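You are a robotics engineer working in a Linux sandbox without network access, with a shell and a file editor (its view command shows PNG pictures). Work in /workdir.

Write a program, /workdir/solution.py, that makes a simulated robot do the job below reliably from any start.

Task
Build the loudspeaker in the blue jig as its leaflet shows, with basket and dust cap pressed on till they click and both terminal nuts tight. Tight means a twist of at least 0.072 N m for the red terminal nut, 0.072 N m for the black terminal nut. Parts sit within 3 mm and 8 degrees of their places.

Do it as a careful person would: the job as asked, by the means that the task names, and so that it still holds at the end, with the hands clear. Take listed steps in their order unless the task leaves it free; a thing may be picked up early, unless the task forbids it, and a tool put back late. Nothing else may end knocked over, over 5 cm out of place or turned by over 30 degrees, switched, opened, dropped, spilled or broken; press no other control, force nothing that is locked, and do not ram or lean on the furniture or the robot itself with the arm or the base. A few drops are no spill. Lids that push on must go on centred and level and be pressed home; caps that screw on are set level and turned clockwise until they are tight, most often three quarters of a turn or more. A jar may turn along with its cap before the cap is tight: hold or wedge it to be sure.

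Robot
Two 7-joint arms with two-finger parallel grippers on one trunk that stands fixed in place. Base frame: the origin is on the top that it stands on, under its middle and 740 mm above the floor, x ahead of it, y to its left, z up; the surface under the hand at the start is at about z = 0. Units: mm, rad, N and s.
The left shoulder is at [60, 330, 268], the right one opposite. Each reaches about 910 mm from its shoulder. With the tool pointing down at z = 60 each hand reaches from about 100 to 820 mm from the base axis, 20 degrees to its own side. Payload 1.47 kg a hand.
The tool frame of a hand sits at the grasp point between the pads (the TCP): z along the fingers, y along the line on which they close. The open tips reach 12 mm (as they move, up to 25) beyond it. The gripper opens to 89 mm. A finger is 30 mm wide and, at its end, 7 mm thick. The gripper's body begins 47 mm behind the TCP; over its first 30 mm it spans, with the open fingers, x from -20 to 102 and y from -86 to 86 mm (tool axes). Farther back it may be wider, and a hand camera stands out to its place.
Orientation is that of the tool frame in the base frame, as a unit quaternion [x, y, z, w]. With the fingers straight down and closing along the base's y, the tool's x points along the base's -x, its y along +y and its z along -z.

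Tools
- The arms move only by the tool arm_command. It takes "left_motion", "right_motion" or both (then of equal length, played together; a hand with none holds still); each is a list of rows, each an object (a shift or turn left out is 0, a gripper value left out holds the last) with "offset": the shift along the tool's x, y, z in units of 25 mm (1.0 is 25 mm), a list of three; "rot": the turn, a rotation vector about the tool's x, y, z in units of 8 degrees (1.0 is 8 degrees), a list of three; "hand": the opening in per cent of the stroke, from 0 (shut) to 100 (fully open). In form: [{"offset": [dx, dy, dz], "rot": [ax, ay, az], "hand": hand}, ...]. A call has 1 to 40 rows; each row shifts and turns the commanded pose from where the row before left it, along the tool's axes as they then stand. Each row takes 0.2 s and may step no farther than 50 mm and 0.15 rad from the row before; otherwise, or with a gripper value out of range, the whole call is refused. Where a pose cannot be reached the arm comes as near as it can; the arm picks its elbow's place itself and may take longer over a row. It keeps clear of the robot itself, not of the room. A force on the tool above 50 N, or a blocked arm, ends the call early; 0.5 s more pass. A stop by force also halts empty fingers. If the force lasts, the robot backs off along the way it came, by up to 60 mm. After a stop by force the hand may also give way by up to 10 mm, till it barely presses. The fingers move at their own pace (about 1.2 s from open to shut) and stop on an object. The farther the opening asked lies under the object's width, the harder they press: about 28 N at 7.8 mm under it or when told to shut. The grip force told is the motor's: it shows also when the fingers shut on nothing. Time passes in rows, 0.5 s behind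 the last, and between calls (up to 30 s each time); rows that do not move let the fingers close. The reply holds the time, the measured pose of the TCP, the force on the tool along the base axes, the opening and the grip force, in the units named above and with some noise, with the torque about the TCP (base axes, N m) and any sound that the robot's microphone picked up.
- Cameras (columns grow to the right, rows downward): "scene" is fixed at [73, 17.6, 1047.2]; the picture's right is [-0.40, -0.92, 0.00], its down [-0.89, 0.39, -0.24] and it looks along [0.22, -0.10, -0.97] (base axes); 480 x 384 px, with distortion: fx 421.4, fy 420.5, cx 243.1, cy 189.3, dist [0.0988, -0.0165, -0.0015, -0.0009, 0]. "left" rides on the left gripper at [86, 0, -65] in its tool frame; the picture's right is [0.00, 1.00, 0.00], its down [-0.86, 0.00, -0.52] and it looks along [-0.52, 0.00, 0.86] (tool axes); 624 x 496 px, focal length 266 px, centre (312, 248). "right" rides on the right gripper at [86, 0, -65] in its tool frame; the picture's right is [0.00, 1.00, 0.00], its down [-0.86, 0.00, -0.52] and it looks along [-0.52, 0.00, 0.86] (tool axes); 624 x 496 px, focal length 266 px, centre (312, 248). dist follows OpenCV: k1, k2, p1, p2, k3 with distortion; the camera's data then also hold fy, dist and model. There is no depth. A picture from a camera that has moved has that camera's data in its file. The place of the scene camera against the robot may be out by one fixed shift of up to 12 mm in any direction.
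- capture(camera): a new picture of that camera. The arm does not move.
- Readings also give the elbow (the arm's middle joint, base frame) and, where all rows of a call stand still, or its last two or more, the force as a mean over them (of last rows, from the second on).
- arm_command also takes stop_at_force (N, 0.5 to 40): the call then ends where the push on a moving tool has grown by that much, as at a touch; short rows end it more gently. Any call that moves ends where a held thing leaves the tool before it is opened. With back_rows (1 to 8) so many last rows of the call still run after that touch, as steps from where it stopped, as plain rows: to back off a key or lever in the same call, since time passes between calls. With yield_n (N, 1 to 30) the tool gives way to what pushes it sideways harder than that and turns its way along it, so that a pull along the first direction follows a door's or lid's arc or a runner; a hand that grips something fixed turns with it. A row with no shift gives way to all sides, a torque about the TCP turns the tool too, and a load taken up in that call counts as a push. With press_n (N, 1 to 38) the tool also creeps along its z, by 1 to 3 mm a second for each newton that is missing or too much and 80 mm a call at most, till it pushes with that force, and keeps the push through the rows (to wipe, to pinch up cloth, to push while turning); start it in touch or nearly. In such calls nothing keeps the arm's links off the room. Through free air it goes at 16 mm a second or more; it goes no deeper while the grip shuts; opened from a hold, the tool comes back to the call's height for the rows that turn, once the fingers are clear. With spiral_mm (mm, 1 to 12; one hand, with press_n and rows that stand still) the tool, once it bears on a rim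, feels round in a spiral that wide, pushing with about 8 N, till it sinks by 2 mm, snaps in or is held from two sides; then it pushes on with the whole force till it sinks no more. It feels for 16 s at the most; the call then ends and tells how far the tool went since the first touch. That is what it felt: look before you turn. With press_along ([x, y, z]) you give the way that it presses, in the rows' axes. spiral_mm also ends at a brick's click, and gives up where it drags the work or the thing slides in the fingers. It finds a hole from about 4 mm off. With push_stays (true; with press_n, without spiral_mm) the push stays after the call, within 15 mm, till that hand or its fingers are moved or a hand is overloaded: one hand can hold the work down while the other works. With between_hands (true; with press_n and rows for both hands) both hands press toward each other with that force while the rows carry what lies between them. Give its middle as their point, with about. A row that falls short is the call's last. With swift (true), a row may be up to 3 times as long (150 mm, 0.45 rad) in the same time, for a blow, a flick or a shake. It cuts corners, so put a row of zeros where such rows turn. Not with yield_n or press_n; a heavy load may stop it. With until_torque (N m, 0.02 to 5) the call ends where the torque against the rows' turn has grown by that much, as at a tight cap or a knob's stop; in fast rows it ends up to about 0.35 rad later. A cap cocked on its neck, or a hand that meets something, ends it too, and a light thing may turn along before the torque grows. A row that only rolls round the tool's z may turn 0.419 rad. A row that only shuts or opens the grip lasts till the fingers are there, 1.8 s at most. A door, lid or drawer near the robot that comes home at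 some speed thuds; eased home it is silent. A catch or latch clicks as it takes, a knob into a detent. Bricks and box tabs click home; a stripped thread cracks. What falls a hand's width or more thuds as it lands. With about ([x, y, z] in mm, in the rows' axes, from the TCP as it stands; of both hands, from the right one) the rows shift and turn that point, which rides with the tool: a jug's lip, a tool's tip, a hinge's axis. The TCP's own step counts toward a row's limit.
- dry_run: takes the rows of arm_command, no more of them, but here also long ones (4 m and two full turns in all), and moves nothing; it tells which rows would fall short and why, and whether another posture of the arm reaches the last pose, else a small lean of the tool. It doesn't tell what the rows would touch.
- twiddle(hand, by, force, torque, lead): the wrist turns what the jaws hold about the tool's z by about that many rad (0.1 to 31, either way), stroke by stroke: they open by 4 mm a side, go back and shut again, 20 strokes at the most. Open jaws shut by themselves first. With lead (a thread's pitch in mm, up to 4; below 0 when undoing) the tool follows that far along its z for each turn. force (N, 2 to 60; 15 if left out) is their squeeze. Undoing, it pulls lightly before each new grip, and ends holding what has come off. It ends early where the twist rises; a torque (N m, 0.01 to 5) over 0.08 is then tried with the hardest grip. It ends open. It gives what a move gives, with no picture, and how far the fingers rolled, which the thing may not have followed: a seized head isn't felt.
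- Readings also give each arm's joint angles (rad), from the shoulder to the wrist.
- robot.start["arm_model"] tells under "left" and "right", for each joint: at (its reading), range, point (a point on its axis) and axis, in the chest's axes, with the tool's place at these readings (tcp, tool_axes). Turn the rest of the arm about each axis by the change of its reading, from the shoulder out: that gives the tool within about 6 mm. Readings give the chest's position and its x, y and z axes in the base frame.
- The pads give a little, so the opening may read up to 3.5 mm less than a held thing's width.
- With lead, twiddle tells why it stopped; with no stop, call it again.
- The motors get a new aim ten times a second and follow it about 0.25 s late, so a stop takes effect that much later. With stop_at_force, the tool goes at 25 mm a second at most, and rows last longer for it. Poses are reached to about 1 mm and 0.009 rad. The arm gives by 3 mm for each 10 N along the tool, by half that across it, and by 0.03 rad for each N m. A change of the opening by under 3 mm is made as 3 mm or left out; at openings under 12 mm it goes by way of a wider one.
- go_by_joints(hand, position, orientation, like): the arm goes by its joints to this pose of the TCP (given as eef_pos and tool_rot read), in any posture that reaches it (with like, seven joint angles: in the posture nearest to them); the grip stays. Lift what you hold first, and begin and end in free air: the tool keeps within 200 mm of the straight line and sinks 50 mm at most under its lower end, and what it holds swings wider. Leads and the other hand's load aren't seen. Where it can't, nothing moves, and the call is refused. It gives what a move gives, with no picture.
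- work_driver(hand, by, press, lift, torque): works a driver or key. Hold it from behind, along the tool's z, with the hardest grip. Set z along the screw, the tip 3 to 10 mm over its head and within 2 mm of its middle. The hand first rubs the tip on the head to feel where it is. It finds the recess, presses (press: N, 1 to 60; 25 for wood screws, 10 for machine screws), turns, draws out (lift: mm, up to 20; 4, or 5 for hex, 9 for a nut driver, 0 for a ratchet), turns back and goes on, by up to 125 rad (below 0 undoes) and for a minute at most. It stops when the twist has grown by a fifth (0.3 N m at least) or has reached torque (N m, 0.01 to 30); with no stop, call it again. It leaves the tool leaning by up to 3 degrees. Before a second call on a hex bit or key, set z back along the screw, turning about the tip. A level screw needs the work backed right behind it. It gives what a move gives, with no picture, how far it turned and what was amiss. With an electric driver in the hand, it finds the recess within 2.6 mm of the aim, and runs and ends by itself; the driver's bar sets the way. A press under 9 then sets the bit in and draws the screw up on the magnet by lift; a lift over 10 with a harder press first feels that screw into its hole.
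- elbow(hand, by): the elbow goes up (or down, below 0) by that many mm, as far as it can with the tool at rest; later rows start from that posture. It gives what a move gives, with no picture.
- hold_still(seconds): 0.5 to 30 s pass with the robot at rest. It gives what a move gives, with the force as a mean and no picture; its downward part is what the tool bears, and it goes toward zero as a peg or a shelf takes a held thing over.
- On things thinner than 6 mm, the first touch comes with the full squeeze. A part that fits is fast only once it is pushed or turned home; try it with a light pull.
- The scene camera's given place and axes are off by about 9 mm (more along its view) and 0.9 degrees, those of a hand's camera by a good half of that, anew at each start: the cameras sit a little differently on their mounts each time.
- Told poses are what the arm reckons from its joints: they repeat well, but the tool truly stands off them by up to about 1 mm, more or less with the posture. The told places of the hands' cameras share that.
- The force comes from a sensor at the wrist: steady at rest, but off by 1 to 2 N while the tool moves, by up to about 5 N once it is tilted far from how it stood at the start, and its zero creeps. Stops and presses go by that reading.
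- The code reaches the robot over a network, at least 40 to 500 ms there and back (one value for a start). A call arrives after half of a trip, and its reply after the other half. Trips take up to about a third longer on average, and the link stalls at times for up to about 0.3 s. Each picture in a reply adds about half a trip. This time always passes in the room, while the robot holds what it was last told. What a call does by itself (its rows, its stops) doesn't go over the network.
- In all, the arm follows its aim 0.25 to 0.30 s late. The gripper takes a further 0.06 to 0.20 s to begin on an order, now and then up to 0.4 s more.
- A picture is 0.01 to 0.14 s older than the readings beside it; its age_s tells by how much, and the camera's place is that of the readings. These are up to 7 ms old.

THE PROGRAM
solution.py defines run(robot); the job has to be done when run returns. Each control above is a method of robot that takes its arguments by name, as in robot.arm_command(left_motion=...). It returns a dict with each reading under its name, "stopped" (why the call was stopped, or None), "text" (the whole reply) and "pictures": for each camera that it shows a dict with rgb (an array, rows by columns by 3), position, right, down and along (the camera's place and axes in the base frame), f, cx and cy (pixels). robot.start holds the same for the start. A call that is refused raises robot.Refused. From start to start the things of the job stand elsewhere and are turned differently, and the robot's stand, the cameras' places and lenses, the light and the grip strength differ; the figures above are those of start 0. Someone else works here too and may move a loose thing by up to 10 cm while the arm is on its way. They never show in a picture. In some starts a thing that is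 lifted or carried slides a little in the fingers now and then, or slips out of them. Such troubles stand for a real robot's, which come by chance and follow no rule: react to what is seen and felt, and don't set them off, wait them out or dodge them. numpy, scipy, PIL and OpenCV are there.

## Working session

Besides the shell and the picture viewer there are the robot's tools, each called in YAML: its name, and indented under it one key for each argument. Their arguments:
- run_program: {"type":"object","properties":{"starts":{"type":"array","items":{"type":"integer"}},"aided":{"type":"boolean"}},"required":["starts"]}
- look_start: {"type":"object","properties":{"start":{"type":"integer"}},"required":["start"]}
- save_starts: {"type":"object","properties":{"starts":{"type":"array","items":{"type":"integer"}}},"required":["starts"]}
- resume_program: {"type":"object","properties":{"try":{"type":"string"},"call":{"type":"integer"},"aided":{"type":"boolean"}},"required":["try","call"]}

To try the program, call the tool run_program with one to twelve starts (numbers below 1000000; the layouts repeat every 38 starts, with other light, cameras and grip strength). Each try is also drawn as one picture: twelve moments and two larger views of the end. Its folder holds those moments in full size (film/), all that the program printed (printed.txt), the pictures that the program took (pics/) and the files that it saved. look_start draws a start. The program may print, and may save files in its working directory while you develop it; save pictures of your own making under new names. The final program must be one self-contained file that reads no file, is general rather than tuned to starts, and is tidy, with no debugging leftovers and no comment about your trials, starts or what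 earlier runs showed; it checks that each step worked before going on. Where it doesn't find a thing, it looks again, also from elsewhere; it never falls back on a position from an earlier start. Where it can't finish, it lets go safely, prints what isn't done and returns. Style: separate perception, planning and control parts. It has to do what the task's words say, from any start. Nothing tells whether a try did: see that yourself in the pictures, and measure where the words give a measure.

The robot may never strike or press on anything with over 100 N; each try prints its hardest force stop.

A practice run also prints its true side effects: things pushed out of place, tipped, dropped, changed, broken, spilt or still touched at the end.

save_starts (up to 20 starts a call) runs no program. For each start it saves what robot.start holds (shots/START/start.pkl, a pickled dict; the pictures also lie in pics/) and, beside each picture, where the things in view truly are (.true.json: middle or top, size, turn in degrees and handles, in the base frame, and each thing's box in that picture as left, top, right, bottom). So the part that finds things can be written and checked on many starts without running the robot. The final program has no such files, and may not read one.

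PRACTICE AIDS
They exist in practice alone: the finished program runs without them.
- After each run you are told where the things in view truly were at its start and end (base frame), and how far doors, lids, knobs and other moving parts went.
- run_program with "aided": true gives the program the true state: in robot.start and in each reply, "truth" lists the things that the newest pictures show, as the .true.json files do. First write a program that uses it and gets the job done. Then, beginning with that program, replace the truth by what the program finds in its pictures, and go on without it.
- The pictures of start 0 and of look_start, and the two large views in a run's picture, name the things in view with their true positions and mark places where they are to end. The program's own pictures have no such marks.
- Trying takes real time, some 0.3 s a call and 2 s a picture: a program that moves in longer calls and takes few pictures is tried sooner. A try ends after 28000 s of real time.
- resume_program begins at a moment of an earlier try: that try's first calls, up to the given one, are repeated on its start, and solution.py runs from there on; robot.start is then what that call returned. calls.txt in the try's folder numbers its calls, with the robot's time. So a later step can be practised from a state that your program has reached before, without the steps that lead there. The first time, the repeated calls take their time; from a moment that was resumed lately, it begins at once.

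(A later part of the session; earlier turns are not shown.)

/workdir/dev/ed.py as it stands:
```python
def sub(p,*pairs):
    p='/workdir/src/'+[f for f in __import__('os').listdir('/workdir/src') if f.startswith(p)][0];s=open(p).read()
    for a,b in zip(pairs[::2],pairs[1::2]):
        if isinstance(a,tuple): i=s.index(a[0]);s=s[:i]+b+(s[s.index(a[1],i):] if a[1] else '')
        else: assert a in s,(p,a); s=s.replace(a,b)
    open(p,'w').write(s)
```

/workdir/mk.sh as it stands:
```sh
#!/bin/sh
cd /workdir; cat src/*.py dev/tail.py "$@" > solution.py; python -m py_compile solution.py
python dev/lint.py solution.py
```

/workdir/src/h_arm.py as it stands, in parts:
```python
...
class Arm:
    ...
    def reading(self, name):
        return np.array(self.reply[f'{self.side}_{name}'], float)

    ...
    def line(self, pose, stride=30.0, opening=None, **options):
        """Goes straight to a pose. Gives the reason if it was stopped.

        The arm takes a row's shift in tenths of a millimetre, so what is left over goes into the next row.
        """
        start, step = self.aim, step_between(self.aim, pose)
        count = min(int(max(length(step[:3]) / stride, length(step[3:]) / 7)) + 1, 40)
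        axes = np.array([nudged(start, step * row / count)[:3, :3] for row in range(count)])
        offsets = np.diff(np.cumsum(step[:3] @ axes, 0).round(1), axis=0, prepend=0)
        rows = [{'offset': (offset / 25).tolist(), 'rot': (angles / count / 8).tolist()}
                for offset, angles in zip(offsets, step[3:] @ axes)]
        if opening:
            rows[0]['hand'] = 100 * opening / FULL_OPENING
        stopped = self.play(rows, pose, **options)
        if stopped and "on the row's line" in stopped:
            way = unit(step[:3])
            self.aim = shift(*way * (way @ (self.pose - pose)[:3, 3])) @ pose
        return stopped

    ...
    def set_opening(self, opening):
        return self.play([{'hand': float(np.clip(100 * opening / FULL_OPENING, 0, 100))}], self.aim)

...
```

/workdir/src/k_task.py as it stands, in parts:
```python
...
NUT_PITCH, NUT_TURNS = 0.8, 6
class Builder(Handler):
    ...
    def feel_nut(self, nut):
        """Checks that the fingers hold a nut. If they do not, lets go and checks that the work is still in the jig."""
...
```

```bash
cd /workdir; cat src/k_task.py
```

```text
# ======================================================================================
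# Control: the job
# ======================================================================================

ATTEMPTS = 25
HARDEST_PRESS = 42.0
TIGHT = 0.13
NUT_PITCH, NUT_TURNS = 0.8, 6


class Builder(Handler):
    """Builds the loudspeaker with the right hand."""

    def __init__(self, robot):
        super().__init__(robot)
        self.done, self.turns = set(), Counter()

    def inspect(self, step, heights):
        """Checks that a part sits on its seat, at one of some heights above it. Measures it and the basket anew."""
        scene, thing = self.scene, self.scene.built[step]
        views = [self.look()]
        for _ in range(3):
            views += self.look_at(thing, [view.eye for view in views])
            for basket in [part for part in scene.built.values() if part.shape is BASKET and part is not thing]:
                fitted, support = refine(basket, views, scene.around(basket), 3, 1, 1)
                basket.pose = levelled(fitted, basket.place[2]) if support > GOOD_MATCH else basket.pose
                print('  basket', step_between(scene.jig.pose, fitted.pose).round(1), round(support, 2))  # DEV
            for seat in [shift(z=height) @ seat_of(scene, step) for height in heights]:
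                guess = Thing(step.shape, seat)
                fitted, support = refine(guess, views, scene.around(thing), 3, 2, 2, (5, 3, 2, 1.5, 1.5))
                print('  built', thing.shape, step_between(seat, fitted.pose).round(1), round(support, 2), sits(fitted, seat))  # DEV
                NOTE('built', fitted, views, scene.around(thing))  # DEV
                if (support > (FAINT_MATCH if step.shape is DUST_CAP else GOOD_MATCH) and sits(fitted, seat)
                        and (step.shape is not GASKET or evenly_tinted(fitted, views, scene.around(thing)))):
                    thing.pose = levelled(fitted, fitted.place[2] if step.shape in NUTS.values() else seat[2, 3])
                    return True
        return False

    def confirm(self, step, heights, fast=False):
        """Makes sure that a part sits on its seat. If it does not, it counts as loose again, unless it is fast."""
        if not self.inspect(step, heights) and not fast:
            self.done.discard(step)
            self.lose(self.scene.built.pop(step))
            raise Trouble(f'the {step.shape} does not sit right')

    def check_work(self):
        """Makes sure that the basket, once it is on, still sits right in the jig."""
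        if BASKET_STEP in self.done and not self.inspect(BASKET_STEP, [0]):
            self.done.discard(BASKET_STEP)
            raise Mishap('the work no longer sits in the jig')

    def fit(self, step):
        """Brings a part to its seat, unless it has fallen into it."""
        scene, seat = self.scene, shift(z=step.proud) @ seat_of(self.scene, step)
        goal = Thing(step.shape, seat)
        in_the_way = [thing for thing in scene.overhanging(goal, seat[2, 3] - 4) if thing.shape is not step.shape]
        self.clear_away(in_the_way, [goal])
        thing, self.arm.heard = self.search(step.shape), ''
        if sits(thing, shift(z=step.rest) @ seat_of(scene, step)):
            scene.loose.remove(thing)
        else:
            self.place(thing, step, seat)
        scene.built[step] = goal

    def place(self, thing, step, seat):
        """Puts a part on its seat. If its grip does not suit or it has slid, it is set down and taken anew."""
        seats = [shift(z=1.5) @ seat @ spin for spin in (ALL_ROUND if step.shape.round else ALL_ROUND[:1])]
        lower = self.insert if step.central or step.shape is GASKET else self.slip_on

        def ways_for(load, least=0.3):
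            return placings(self.planner, load, seats, self.arm.posture, least)

        for limit in (0.9, 1.0, 1.1, 1.2, 1.4, 1.6):
            if self.take(thing, ways_for):
                way = self.head_for(ways_for(self.scene.load, -0.5), f'fit the {step.shape}')
                if not self.load_has_slid(limit):
                    self.arm.heard = ''
                    lower(step, shift(z=-1.5) @ way.pose)
                    self.release(way)
                    return
                print(f'The {step.shape} has slid in the fingers.')
            self.set_aside()
            thing = self.search(step.shape)
        raise Trouble(f'no grip suits the {step.shape}')

    def insert(self, step, pose):
        """Lowers the hand to a pose. If the part catches on an edge, feels round for the way in.

        A part that clicks is on its seat even if the hand stands too high.
        """
        arm, end = self.arm, shift(z=-1.5 if step.central else 1.0) @ pose
        arm.glide(shift(z=step.mouth + 5) @ pose, stop_at_force=TOUCH)
        for _ in range(2):
            arm.line(shift(z=arm.aim[2, 3] - end[2, 3] + 2) @ end)
            arm.line(end, 1.5, stop_at_force=TOUCH if step.central else 3)
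            print('  seat', step_between(pose, arm.pose).round(1), arm.reading('contact_force'), bool(arm.reply['stopped']))  # DEV
            self.feel_load()
            if arm.pose[2, 3] - pose[2, 3] < (1.4 if step.central else 2.0) or clicked(arm.heard):
                return
        if step.central:
            arm.play([{}] * 2, press_n=6, spiral_mm=4)
            print('  spiral', step_between(pose, arm.pose).round(1), arm.reading('contact_force'))  # DEV
        if arm.pose[2, 3] - pose[2, 3] > 2.5 and not clicked(arm.heard):
            raise Trouble(f'the {step.shape} does not go in')

    def slip_on(self, step, pose):
        """Lowers the held part over its stud, trying spots round about while it stands on the stud's tip.

        The work tips under a light push, so depth proves nothing. Eased back, a part that is on stops bearing on the
        work while it is still below the tip; or it draws the work up with it.
        """
        arm, mouth = self.arm, shift(z=step.mouth - step.proud) @ pose
        arm.glide(shift(z=7) @ mouth, stop_at_force=TOUCH)
        zero = arm.bearing()
        for side in (0 * UP, 0 * UP, *1.2 * toward(np.arange(0.0, 360, 60))):
            arm.line(shift(*side[:2], 3) @ mouth)
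            arm.line(shift(*side[:2], -5.5) @ mouth, 1.5, stop_at_force=TOUCH)
            print('  stud', step_between(mouth, arm.pose).round(1)[:3], arm.reading('contact_force'), zero, bool(arm.reply['stopped']))  # DEV
            self.feel_load()
            while arm.aim[2, 3] < mouth[2, 3] + 2:
                arm.line(shift(z=1.5) @ arm.aim)
                if arm.bearing() - zero < (0.45 if arm.aim[2, 3] < mouth[2, 3] - 2 else -1.2):
                    print('  on', step_between(mouth, arm.pose).round(1)[:3], arm.reading('contact_force'))  # DEV
                    arm.line(shift(*side) @ pose, 1.5, stop_at_force=TOUCH)
                    return
                print('  eased', step_between(mouth, arm.pose).round(1)[:3], arm.reading('contact_force'))  # DEV
        raise Trouble(f'the {step.shape} does not go on its stud')

    def press_home(self, thing):
        """Presses on a part with the fingertips, straight down and ever harder, until it clicks.

        The load spreads open fingers a little. The opening asked follows that, or they would jerk back.
        """
        arm, (opening, height) = self.arm, PRESS_SPOTS[thing.shape]
        yaws = heading(thing.place - self.planner.chain.shoulder) + np.array([0, 25, -25, 180])
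        arm.set_opening(opening)
        ways = reaches_down(self.planner, thing.place + (height + 4) * UP, yaws, opening, arm.posture, [thing])
        pose = shift(z=self.overreach) @ self.head_for(ways, f'press on the {thing.shape}').pose
        arm.glide(pose, stop_at_force=TOUCH)
        zero = arm.reading('contact_force')
        arm.line(shift(z=-5) @ arm.aim, 0.25)
        for _ in range(25):
            force = arm.reading('contact_force') - zero
            print('  press', step_between(pose, arm.pose).round(1)[:3], force.round(1), arm.opening, arm.heard)  # DEV
            if clicked(arm.heard) or force[2] > HARDEST_PRESS:
                break
            sideways = 0.7 * (pose - arm.pose)[:3, 3] + 0.1 * force
            arm.line(shift(*sideways[:2], -1.5) @ arm.aim, 0.5, opening and arm.opening)
        arm.line(pose, 3, opening and (opening + arm.opening) / 2)
        arm.rise(30)
        if not clicked(arm.heard):
            raise Trouble(f'the {thing.shape} did not click')

    def screw_down(self, step):
        """Runs a nut down its stud stroke by stroke, and tightens it."""
        arm, nut, grip = self.arm, self.scene.built[step], GRIPS[step.shape][0]
        seat = seat_of(self.scene, step)[:3, 3]
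        tips = np.r_[(seat + nut.place)[:2] / 2, seat[2] + grip.height]
        ways = reaches_down(self.planner, tips, range(0, 360, 15), grip.width + 7, arm.posture, [nut], 1.0)
        arm.set_opening(grip.width + 7)
        way = self.head_for(sorted(ways, key=lambda way: way.posture[6]), f'turn the {nut.shape}')
        sweep = min(270.0, np.degrees(self.planner.chain.high[6] - way.posture[6]) - 5)
        snug = False
        for _ in range(20):
            arm.glide(shift(z=max(nut.place[2] - seat[2], 0) / 2 + self.overreach) @ way.pose, stop_at_force=TOUCH)
            arm.set_opening(0)
            self.feel_nut(nut)
            tight = snug and self.tighten()
            snug = not snug and self.stroke(nut, sweep)
            print('  stroke', round(sweep), step_between(way.pose, arm.pose).round(1), arm.reading('contact_force'), arm.reading('torque')[2], bool(snug), arm.heard)  # DEV
            self.feel_nut(nut)
            nut.pose = shift(z=-NUT_PITCH * sweep / 360) @ nut.pose
            arm.set_opening(grip.width + 4.5)
            arm.rise(14)
            if tight:
                return
            arm.set_opening(way.opening)
            arm.swing(way.hover, way.posture)
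        raise Trouble(f'the {nut.shape} does not get tight')

    def stroke(self, nut, sweep):
        """Turns the held nut under a light push, slowly near the ends of its thread. Tells if it has become snug."""
        angles = []
        while sum(angles) < sweep - 4:
            brisk = 0.1 < self.turns[nut.shape] + sum(angles) / 360 < NUT_TURNS - 0.3
            angles.append(min(22.5 if brisk else 9.0, sweep - sum(angles)))
        self.turns[nut.shape] += sweep / 360
        return bool(self.arm.play([{'rot': [0, 0, angle / 8]} for angle in angles], until_torque=0.06, press_n=3))

    def feel_nut(self, nut):
        """Checks that the fingers hold a nut. If they do not, lets go and checks that the work is still in the jig."""
        arm, width = self.arm, GRIPS[nut.shape][0].width
        if abs(arm.opening - width) > 3:
            arm.set_opening(FULL_OPENING if arm.opening > width else width)
            arm.rise(30)
            self.check_work()
            raise Trouble(f'the fingers missed the {nut.shape}')

    def tighten(self):
        """Turns the held nut on in small steps, until the wrist at rest feels that it is tight. Tells if it is."""
        arm = self.arm
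        twists = [arm.reading('torque')[2]]
        while len(twists) < 24 and min(twists[-2:]) < TIGHT:
            arm.line(arm.aim @ turn(z=3))
            twists.append(arm.reading('torque')[2])
        print('  twists', np.array(twists))  # DEV
        return min(twists[-2:]) >= TIGHT

    def do(self, step):
        """Carries out a step, or what is left of it."""
        print('  ---', step.shape, self.arm.reply['t'], self.robot.n)  # DEV
        if step not in self.scene.built:
            self.fit(step)
            self.confirm(step, [0 if clicked(self.arm.heard) else step.rest], fast=clicked(self.arm.heard))
        elif step.shape is not BASKET:
            self.confirm(step, {step.rest, step.rest / 2, 0})
        if step.shape in PRESS_SPOTS:
            self.press_home(self.scene.built[step])
        elif step.shape in NUTS.values():
            self.screw_down(step)
        if not step.rest or self.inspect(step, [0]):
            self.done.add(step)

    def check_over(self):
        """Looks at the finished work, and fits anew any gasket segment that has moved since it was laid."""
        for step in [step for step in STEPS[:-1] if step.shape is GASKET]:
            self.persist(self.do, step)
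        self.check_work()

    def persist(self, action, *arguments):
        """Tries an action several times, and puts things in order between the tries."""
        for attempt in range(ATTEMPTS):
            try:
                if attempt or self.scene.load:
                    self.empty_hand()
                if self.lost:
                    self.find_lost()
                elif attempt > 1:
                    self.check_work()
                return action(*arguments)
            except (Trouble, ValueError, IndexError, cv2.error) as trouble:
                print(f'Trouble: {trouble}.')
                if not isinstance(trouble, Trouble): print(_tb.format_exc())  # DEV
        raise Mishap('too many tries failed')

    def empty_hand(self):
        """Sets down what the hand still holds, or notes that it has dropped it, and lifts the hand."""
        arm, scene = self.arm, self.scene
        if self.holds():
            arm.back_out()
            self.set_aside()
            return
        if scene.load:
            self.lose(Thing(scene.load.shape, arm.pose @ scene.load.pose))
        elif arm.reading('finger_force') > 5:
            arm.set_opening(arm.opening + 5)
        scene.load = None
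        arm.back_out()

    def withdraw(self):
        self.empty_hand()
        self.arm.travel(tool_pose(self.scene.jig.place * [0, 1, 0] + [340, 0, 260], 0))


def clicked(sounds):
    return bool(re.search('snap|click', sounds))


def run(robot):
    builder = Builder(robot)
    try:
        builder.park_left_arm()
        builder.explore()
        builder.persist(builder.feel_table)
        print('  prepared', builder.scene.missing(), round(builder.overreach, 1), builder.arm.bias.round(1), step_between(CAMERA_MOUNT, builder.camera.mount).round(1))  # DEV
        for step in STEPS:
            builder.persist(builder.do, step)
        builder.check_over()
    except (Trouble, Mishap) as trouble:
        print(f'Giving up: {trouble}.')
    try:
        if builder.scene.jig:
            builder.persist(builder.withdraw)
    except Mishap:
        print('The hand could not be taken clear.')
    not_done = [step.shape.name for step in STEPS if step not in builder.done]
    print('Not done: ' + ', '.join(not_done) if not_done else 'The loudspeaker is built.')
```

```bash
cd /workdir; sed -i 's|np.cumsum(step\[:3\] @ axes, 0)|np.cumsum(step[:3] @ axes / count, 0)|' src/h_arm.py; grep -n cumsum src/h_arm.py; ./mk.sh; ls; ls -d */060* runs/060* 2>/dev/null | head -12; cat pr; grep -n "def step_between" -A12 src/a_geometry.py; grep -n "def nudged" -A10 src/a_geometry.py
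```

```text
91:        offsets = np.diff(np.cumsum(step[:3] @ axes / count, 0).round(1), axis=0, prepend=0)
__pycache__
dev
lg
mk.sh
pics
pr
runs
shots
solution.py
src
start0
v
runs/060_start136
runs/060_start136
runs/060_start137
runs/060_start137
runs/060_start138
runs/060_start138
runs/060_start139
runs/060_start139
runs/060_start140
runs/060_start140
runs/060_start141
runs/060_start141
#!/bin/sh
grep '^#' /workdir/runs/$1*/log.txt | sed -E 's/^# +//; s/ +/ /g; s/\[ /[/g; s/-0\. /0 /g; s/([0-9])\. /\1 /g; s/ \]/]/g; s/-0\.\]/0]/g; s/ 0 0 0\]/]/g' | cut -c1-${2:-170}
63:def step_between(start, end):
64-    """The step that nudges one pose into another."""
65-    rotation = Rotation.from_matrix(end[:3, :3] @ start[:3, :3].T).as_rotvec(degrees=True)
66-    return np.r_[end[:3, 3] - start[:3, 3], rotation]
67-
68-
69-def length(vectors):
70-    return np.linalg.norm(vectors, axis=-1)
71-
72-
73-def unit(vectors):
74-    return vectors / np.maximum(length(vectors), 1e-9)[..., None]
75-
56:def nudged(pose, step):
57-    """Shifts a pose by step[:3] and turns it about its own origin by step[3:], in the outer axes."""
58-    result = turn(*step[3:]) @ pose
59-    result[:3, 3] = pose[:3, 3] + step[:3]
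60-    return result
61-
62-
63-def step_between(start, end):
64-    """The step that nudges one pose into another."""
65-    rotation = Rotation.from_matrix(end[:3, :3] @ start[:3, :3].T).as_rotvec(degrees=True)
66-    return np.r_[end[:3, 3] - start[:3, 3], rotation]
```

```bash
cd /workdir; grep -n cumsum solution.py; grep -i -h "hardest" runs/060_*/*.txt | head -12; ls runs/060_start136
```

```text
968:    return chart.low[1] + chart.CELL * np.cumsum(votes + 1e-3).argmax()
1854:        offsets = np.diff(np.cumsum(step[:3] @ axes / count, 0).round(1), axis=0, prepend=0)
calls.txt
film
film.png
log.txt
pics
printed.txt
rec.pkl
solution.py
```

run_program:
  starts: [137,141]

```text
start 137: the program ran to its end; ended at 1353 s after 820 calls; force stops 0; side effects: none; picture: runs/061_start137/film.png
truly, at the start (base frame, mm): pole plate middle [104.0, -127.0, 11.0], turned 77.0 degrees; copper ring middle [171.0, -137.0, 3.0], turned -24.0 degrees; ring magnet middle [156.0, -218.0, 6.0], turned -8.0 degrees; top plate middle [226.0, 128.0, 6.0], turned 174.0 degrees; red terminal collar middle [212.0, -551.0, 4.0], turned 150.0 degrees; black terminal collar middle [308.0, -535.0, 4.0], turned 111.0 degrees; yellow spider middle [179.0, -415.0, 4.0], turned 84.0 degrees; speaker cone middle [451.0, -188.0, 24.0], turned -169.0 degrees; gasket segment middle [262.0, -397.0, 5.0], turned -77.0 degrees; gasket segment middle [443.0, -349.0, 5.0], turned -160.0 degrees; gasket segment middle [236.0, -284.0, 5.0], turned -66.0 degrees; gasket segment middle [452.0, -415.0, 5.0], turned 0.0 degrees; speaker basket middle [421.0, 29.0, 29.0], turned -109.0 degrees; red terminal nut middle [335.0, -342.0, 6.0], turned 50.0 degrees; dust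 cap middle [246.0, -187.0, 7.0], turned 67.0 degrees; cone stand middle [490.0, -480.0, 12.0], turned -90.0 degrees
truly, at the end (base frame, mm): top plate middle [386.0, -235.0, 26.0], turned 113.0 degrees; speaker cone middle [386.0, -236.0, 47.0], turned -173.0 degrees; gasket segment middle [387.0, -285.0, 73.0], turned -179.0 degrees; gasket segment middle [386.0, -185.0, 73.0], turned 0.0 degrees; gasket segment middle [337.0, -235.0, 73.0], turned 90.0 degrees; gasket segment middle [436.0, -235.0, 73.0], turned -90.0 degrees; speaker basket middle [373.0, -235.0, 57.0], turned -90.0 degrees; red terminal nut middle [308.0, -217.0, 81.0], turned 92.0 degrees; black terminal nut middle [308.0, -253.0, 81.0], turned 137.0 degrees; dust cap middle [386.0, -236.0, 66.0], turned 52.0 degrees; loudspeaker leaflet middle [639.0, -235.0, 133.0], turned -90.0 degrees; two-way speaker leaflet middle [639.0, 490.0, 133.0], turned -90.0 degrees; cone stand middle [490.0, -480.0, 12.0], turned -90.0 degrees; open speaker cabinet middle [360.0, 490.0, 49.0], turned -90.0 degrees; damping block middle [490.0, 370.0, 15.0], turned -90.0 degrees; square woofer middle [375.0, 340.0, 28.0], turned -90.0 degrees
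Moving the cone out of the way.
The loudspeaker is built.
cpu 108

start 141: the program ran to its end; ended at 1416 s after 876 calls; force stops 0; side effects: none; picture: runs/061_start141/film.png
truly, at the start (base frame, mm): pole plate middle [321.0, 67.0, 11.0], turned 166.0 degrees; copper ring middle [401.0, -41.0, 3.0], turned 140.0 degrees; ring magnet middle [323.0, 233.0, 6.0], turned 167.0 degrees; top plate middle [172.0, 107.0, 6.0], turned 67.0 degrees; red terminal collar middle [315.0, -405.0, 4.0], turned -107.0 degrees; speaker cone middle [205.0, -308.0, 24.0], turned 139.0 degrees; gasket segment middle [365.0, -284.0, 5.0], turned -20.0 degrees; gasket segment middle [456.0, -263.0, 5.0], turned -113.0 degrees; gasket segment middle [391.0, -366.0, 5.0], turned 6.0 degrees; gasket segment middle [506.0, -445.0, 5.0], turned 3.0 degrees; speaker basket middle [457.0, 87.0, 29.0], turned -95.0 degrees; red terminal nut middle [257.0, -3.0, 6.0], turned -67.0 degrees; black terminal nut middle [226.0, -182.0, 6.0], turned 180.0 degrees; dust cap middle [481.0, -114.0, 7.0], turned 138.0 degrees; loudspeaker leaflet middle [639.0, -135.0, 133.0], turned -90.0 degrees; cone stand middle [490.0, -380.0, 12.0], turned -90.0 degrees
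truly, at the end (base frame, mm): pole plate middle [385.0, -135.0, 17.0], turned 137.0 degrees; copper ring middle [386.0, -135.0, 17.0], turned 140.0 degrees; ring magnet middle [386.0, -136.0, 17.0], turned 137.0 degrees; top plate middle [386.0, -136.0, 26.0], turned 21.0 degrees; red terminal collar middle [309.0, -117.0, 71.0], turned -1.0 degrees; yellow spider middle [386.0, -136.0, 44.0], turned -80.0 degrees; speaker cone middle [385.0, -136.0, 47.0], turned 1.0 degrees; gasket segment middle [386.0, -185.0, 73.0], turned 180.0 degrees; gasket segment middle [435.0, -136.0, 73.0], turned -91.0 degrees; gasket segment middle [336.0, -135.0, 73.0], turned 90.0 degrees; gasket segment middle [386.0, -86.0, 73.0], turned 0.0 degrees; speaker basket middle [373.0, -136.0, 57.0], turned -91.0 degrees; red terminal nut middle [308.0, -117.0, 81.0], turned -176.0 degrees; black terminal nut middle [308.0, -153.0, 81.0], turned -132.0 degrees; dust cap middle [385.0, -136.0, 66.0], turned 107.0 degrees; loudspeaker leaflet middle [640.0, -135.0, 133.0], turned -90.0 degrees
Trouble: the fingers do not hold the copper ring.
Drawing the gasket segment into the open.
The gasket segment has slid in the fingers.
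The loudspeaker is built.
cpu 130
```

```bash
cd /workdir; ./pr 061_start137 | grep -e stroke -e twists | cut -c1-130; ./pr 061_start141 | grep -e stroke -e twists | cut -c1-130 | tail -24
```

```text
stroke 270 [-0.4 -0.2 0.7 -0.1 -0.1 89.4] [-3.2 -0.4 6.3] 0.03 False 
stroke 270 [0.1 -0.3 1.2 0 -0.1 89.5] [-1 0.3 3.2] 0.04 False 
stroke 270 [-0.1 -0.2 0.6 -0.2 -0.3 89.7] [-1.6 -0.7 3.7] 0.03 False 
stroke 270 [-0.3 0 0.2 -0.2 -0.4 89.5] [-1.1 0.1 3.4] 0.04 False 
stroke 270 [-0.1 -0.2 0.1 -0.2 -0.4 89.5] [-1.5 -0.6 4] 0.04 False 
stroke 270 [-0.5 -0.7 -0.5 0 0 89.7] [-0.7 0 2.6] 0.03 False 
stroke 270 [0.4 0.1 -0.3 -0.2 -0.2 89.5] [-1.2 -0.5 3.5] 0.03 False 
stroke 270 [-0.7 -0.7 -1.7 0.2 -0.2 102.2] [-0.5 -0.6 -0.4] -0.04 True 
twists [0.03 0.12 0.15 0.18]
stroke 270 [-0.4 0.3 0.1 0.2 0 -8.5] [0.4 -0.1 0.3] 0.18 False 
stroke 270 [-0.2 -0.8 1.4 -0.1 -0.2 89.8] [-1 -2.7 2.2] 0.03 False 
stroke 270 [-0.6 -1.1 0.6 0.1 0.1 89.7] [-1.5 -2.8 2.1] 0.02 False 
stroke 270 [-0.6 -1.1 0 -0.1 -0.1 89.5] [-2.8 -2.4 4.5] 0.03 False 
stroke 270 [-0.6 -1.3 0 0.2 -0.1 89.9] [-0.8 -1.6 1.9] 0.01 False 
stroke 270 [-0.7 -0.8 0.1 -0.2 0 89.9] [-1.3 -2.1 1.8] 0.02 False 
stroke 270 [-0.6 -0.9 0.2 -0.2 0 89.5] [-1 -2.7 1.8] 0.02 False 
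stroke 270 [-0.5 -1.1 -0.4 0.1 0.1 90] [-0.9 -2.3 1.9] 0.01 False 
stroke 270 [-0.5 -1.4 -1.3 -0.3 0 105.6] [0 -1 0.2] -0.07 True 
twists [0.01 0.1 0.11 0.12 0.16 0.19]
stroke 270 [-0.4 -0.2 0 0.1 -0.1 -14.5] [-0.4 -0.4 0.6] 0.19 False 
stroke 270 [-0.3 0.6 0.7 0.3 -0.2 89.5] [-1.5 0.1 2.7] 0.0 False 
stroke 270 [-0.2 0.6 -0.4 0.3 -0.2 89.7] [-2.2 0 3.1] -0.01 False 
stroke 270 [-0.1 0.9 -0.2 -0.1 -0.3 89.7] [-2.6 -0.1 2.8] 0.0 False 
stroke 270 [-0.1 0.9 0 -0.1 -0.5 89.7] [-2 0 3.6] 0.0 False 
stroke 270 [0.1 -0.1 -1 0.2 -0.4 89.7] [-1.7 -0.4 3.4] -0.01 False 
stroke 270 [0.3 0.3 -1.7 0.2 -0.2 90] [-2.3 0.8 3.1] 0.0 False 
stroke 270 [0.1 0 -1.2 0.2 -0.2 89.7] [-1.6 0.7 3] 0.01 False 
stroke 270 [-0.5 -0.3 -3.9 0.2 -0.2 103] [-1.1 -1.1 0.8] -0.07 True 
twists [0 0.03 0.06 0.05 0.07 0.06 0.07 0.1 0.14 0.13]
stroke 270 [-0.2 0.3 1.4 0.5 -0.1 -26.5] [-1.9 2.7 0.1] 0.13 False 
stroke 268 [-0.2 0.2 2.4 0 -0.3 91.3] [-1.5 -1.2 3] -0.01 False 
stroke 268 [-0.3 0.3 2 -0.2 0 91.3] [-1.7 -1 3.5] 0.0 False 
stroke 268 [-0.1 -0.5 1.5 -0.1 -0.2 91.5] [-1.5 0.3 1] -0.01 False 
stroke 268 [-0.4 0.1 0.8 0.1 -0.3 91.6] [-2.1 -1 3.5] -0.01 False 
stroke 268 [-0.2 0.3 1 0.1 -0.1 91.4] [0 -0.4 0.2] -0.01 False 
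stroke 268 [-0.5 0.1 0.8 0 -0.2 91.3] [-2 -0.9 3.1] -0.02 False 
stroke 268 [-0.4 0.3 0.3 -0.2 0 91.4] [-0.3 -0.7 0.5] -0.02 False 
stroke 268 [-0.8 -0.2 -0.5 -0.1 -0.2 91.6] [-0.1 -0.2 -0.2] -0.02 False 
stroke 268 [-0.7 -0.6 0.9 -0.2 -0.1 -8.2] [0 -1.6 0.3] -0.1 True 
twists [-0.02 0.08 0.1 0.1 0.11 0.14 0.11 0.09 0.15 0.17]
stroke 268 [-0.4 -0.6 0.6 -0.2 0.1 -26.4] [-0.8 -0.9 -0.6] 0.17 False 
```

```bash
cd /workdir; cp -r src /tmp/src_061; python - <<'E'
exec(open('/workdir/dev/ed.py').read())
sub('k_', 'TIGHT = 0.13', 'TIGHT = 0.12',
"""            arm.set_opening(0)
            self.feel_nut(nut)
            tight = snug and self.tighten()
""", """            zero = arm.reading('torque')[2]
            arm.set_opening(0)
            self.feel_nut(nut)
            tight = snug and self.tighten(zero)
""",
"def tighten(self):", "def tighten(self, zero):",
"twists = [arm.reading('torque')[2]]", "twists = [0.0]",
"twists.append(arm.reading('torque')[2])", "twists.append(arm.reading('torque')[2] - zero)",
"except (Trouble, ValueError, IndexError, cv2.error) as trouble:", "except SETBACKS as trouble:",
"except (Trouble, Mishap) as trouble:", "except (Mishap, *SETBACKS) as trouble:",
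"NUT_PITCH, NUT_TURNS = 0.8, 6\n", "NUT_PITCH, NUT_TURNS = 0.8, 6\nSETBACKS = (Trouble, ValueError, IndexError, cv2.error)\n")
E
./mk.sh; git diff 2>/dev/null | head -0; diff -r src /tmp/src_061
```

```text
diff -r src/k_task.py /tmp/src_061/k_task.py
7c7
< TIGHT = 0.12
---
> TIGHT = 0.13
9d8
< SETBACKS = (Trouble, ValueError, IndexError, cv2.error)
167d165
<             zero = arm.reading('torque')[2]
170c168
<             tight = snug and self.tighten(zero)
---
>             tight = snug and self.tighten()
201c199
<     def tighten(self, zero):
---
>     def tighten(self):
204c202
<         twists = [0.0]
---
>         twists = [arm.reading('torque')[2]]
207c205
<             twists.append(arm.reading('torque')[2] - zero)
---
>             twists.append(arm.reading('torque')[2])
243c241
<             except SETBACKS as trouble:
---
>             except (Trouble, ValueError, IndexError, cv2.error) as trouble:
281c279
<     except (Mishap, *SETBACKS) as trouble:
---
>     except (Trouble, Mishap) as trouble:
```

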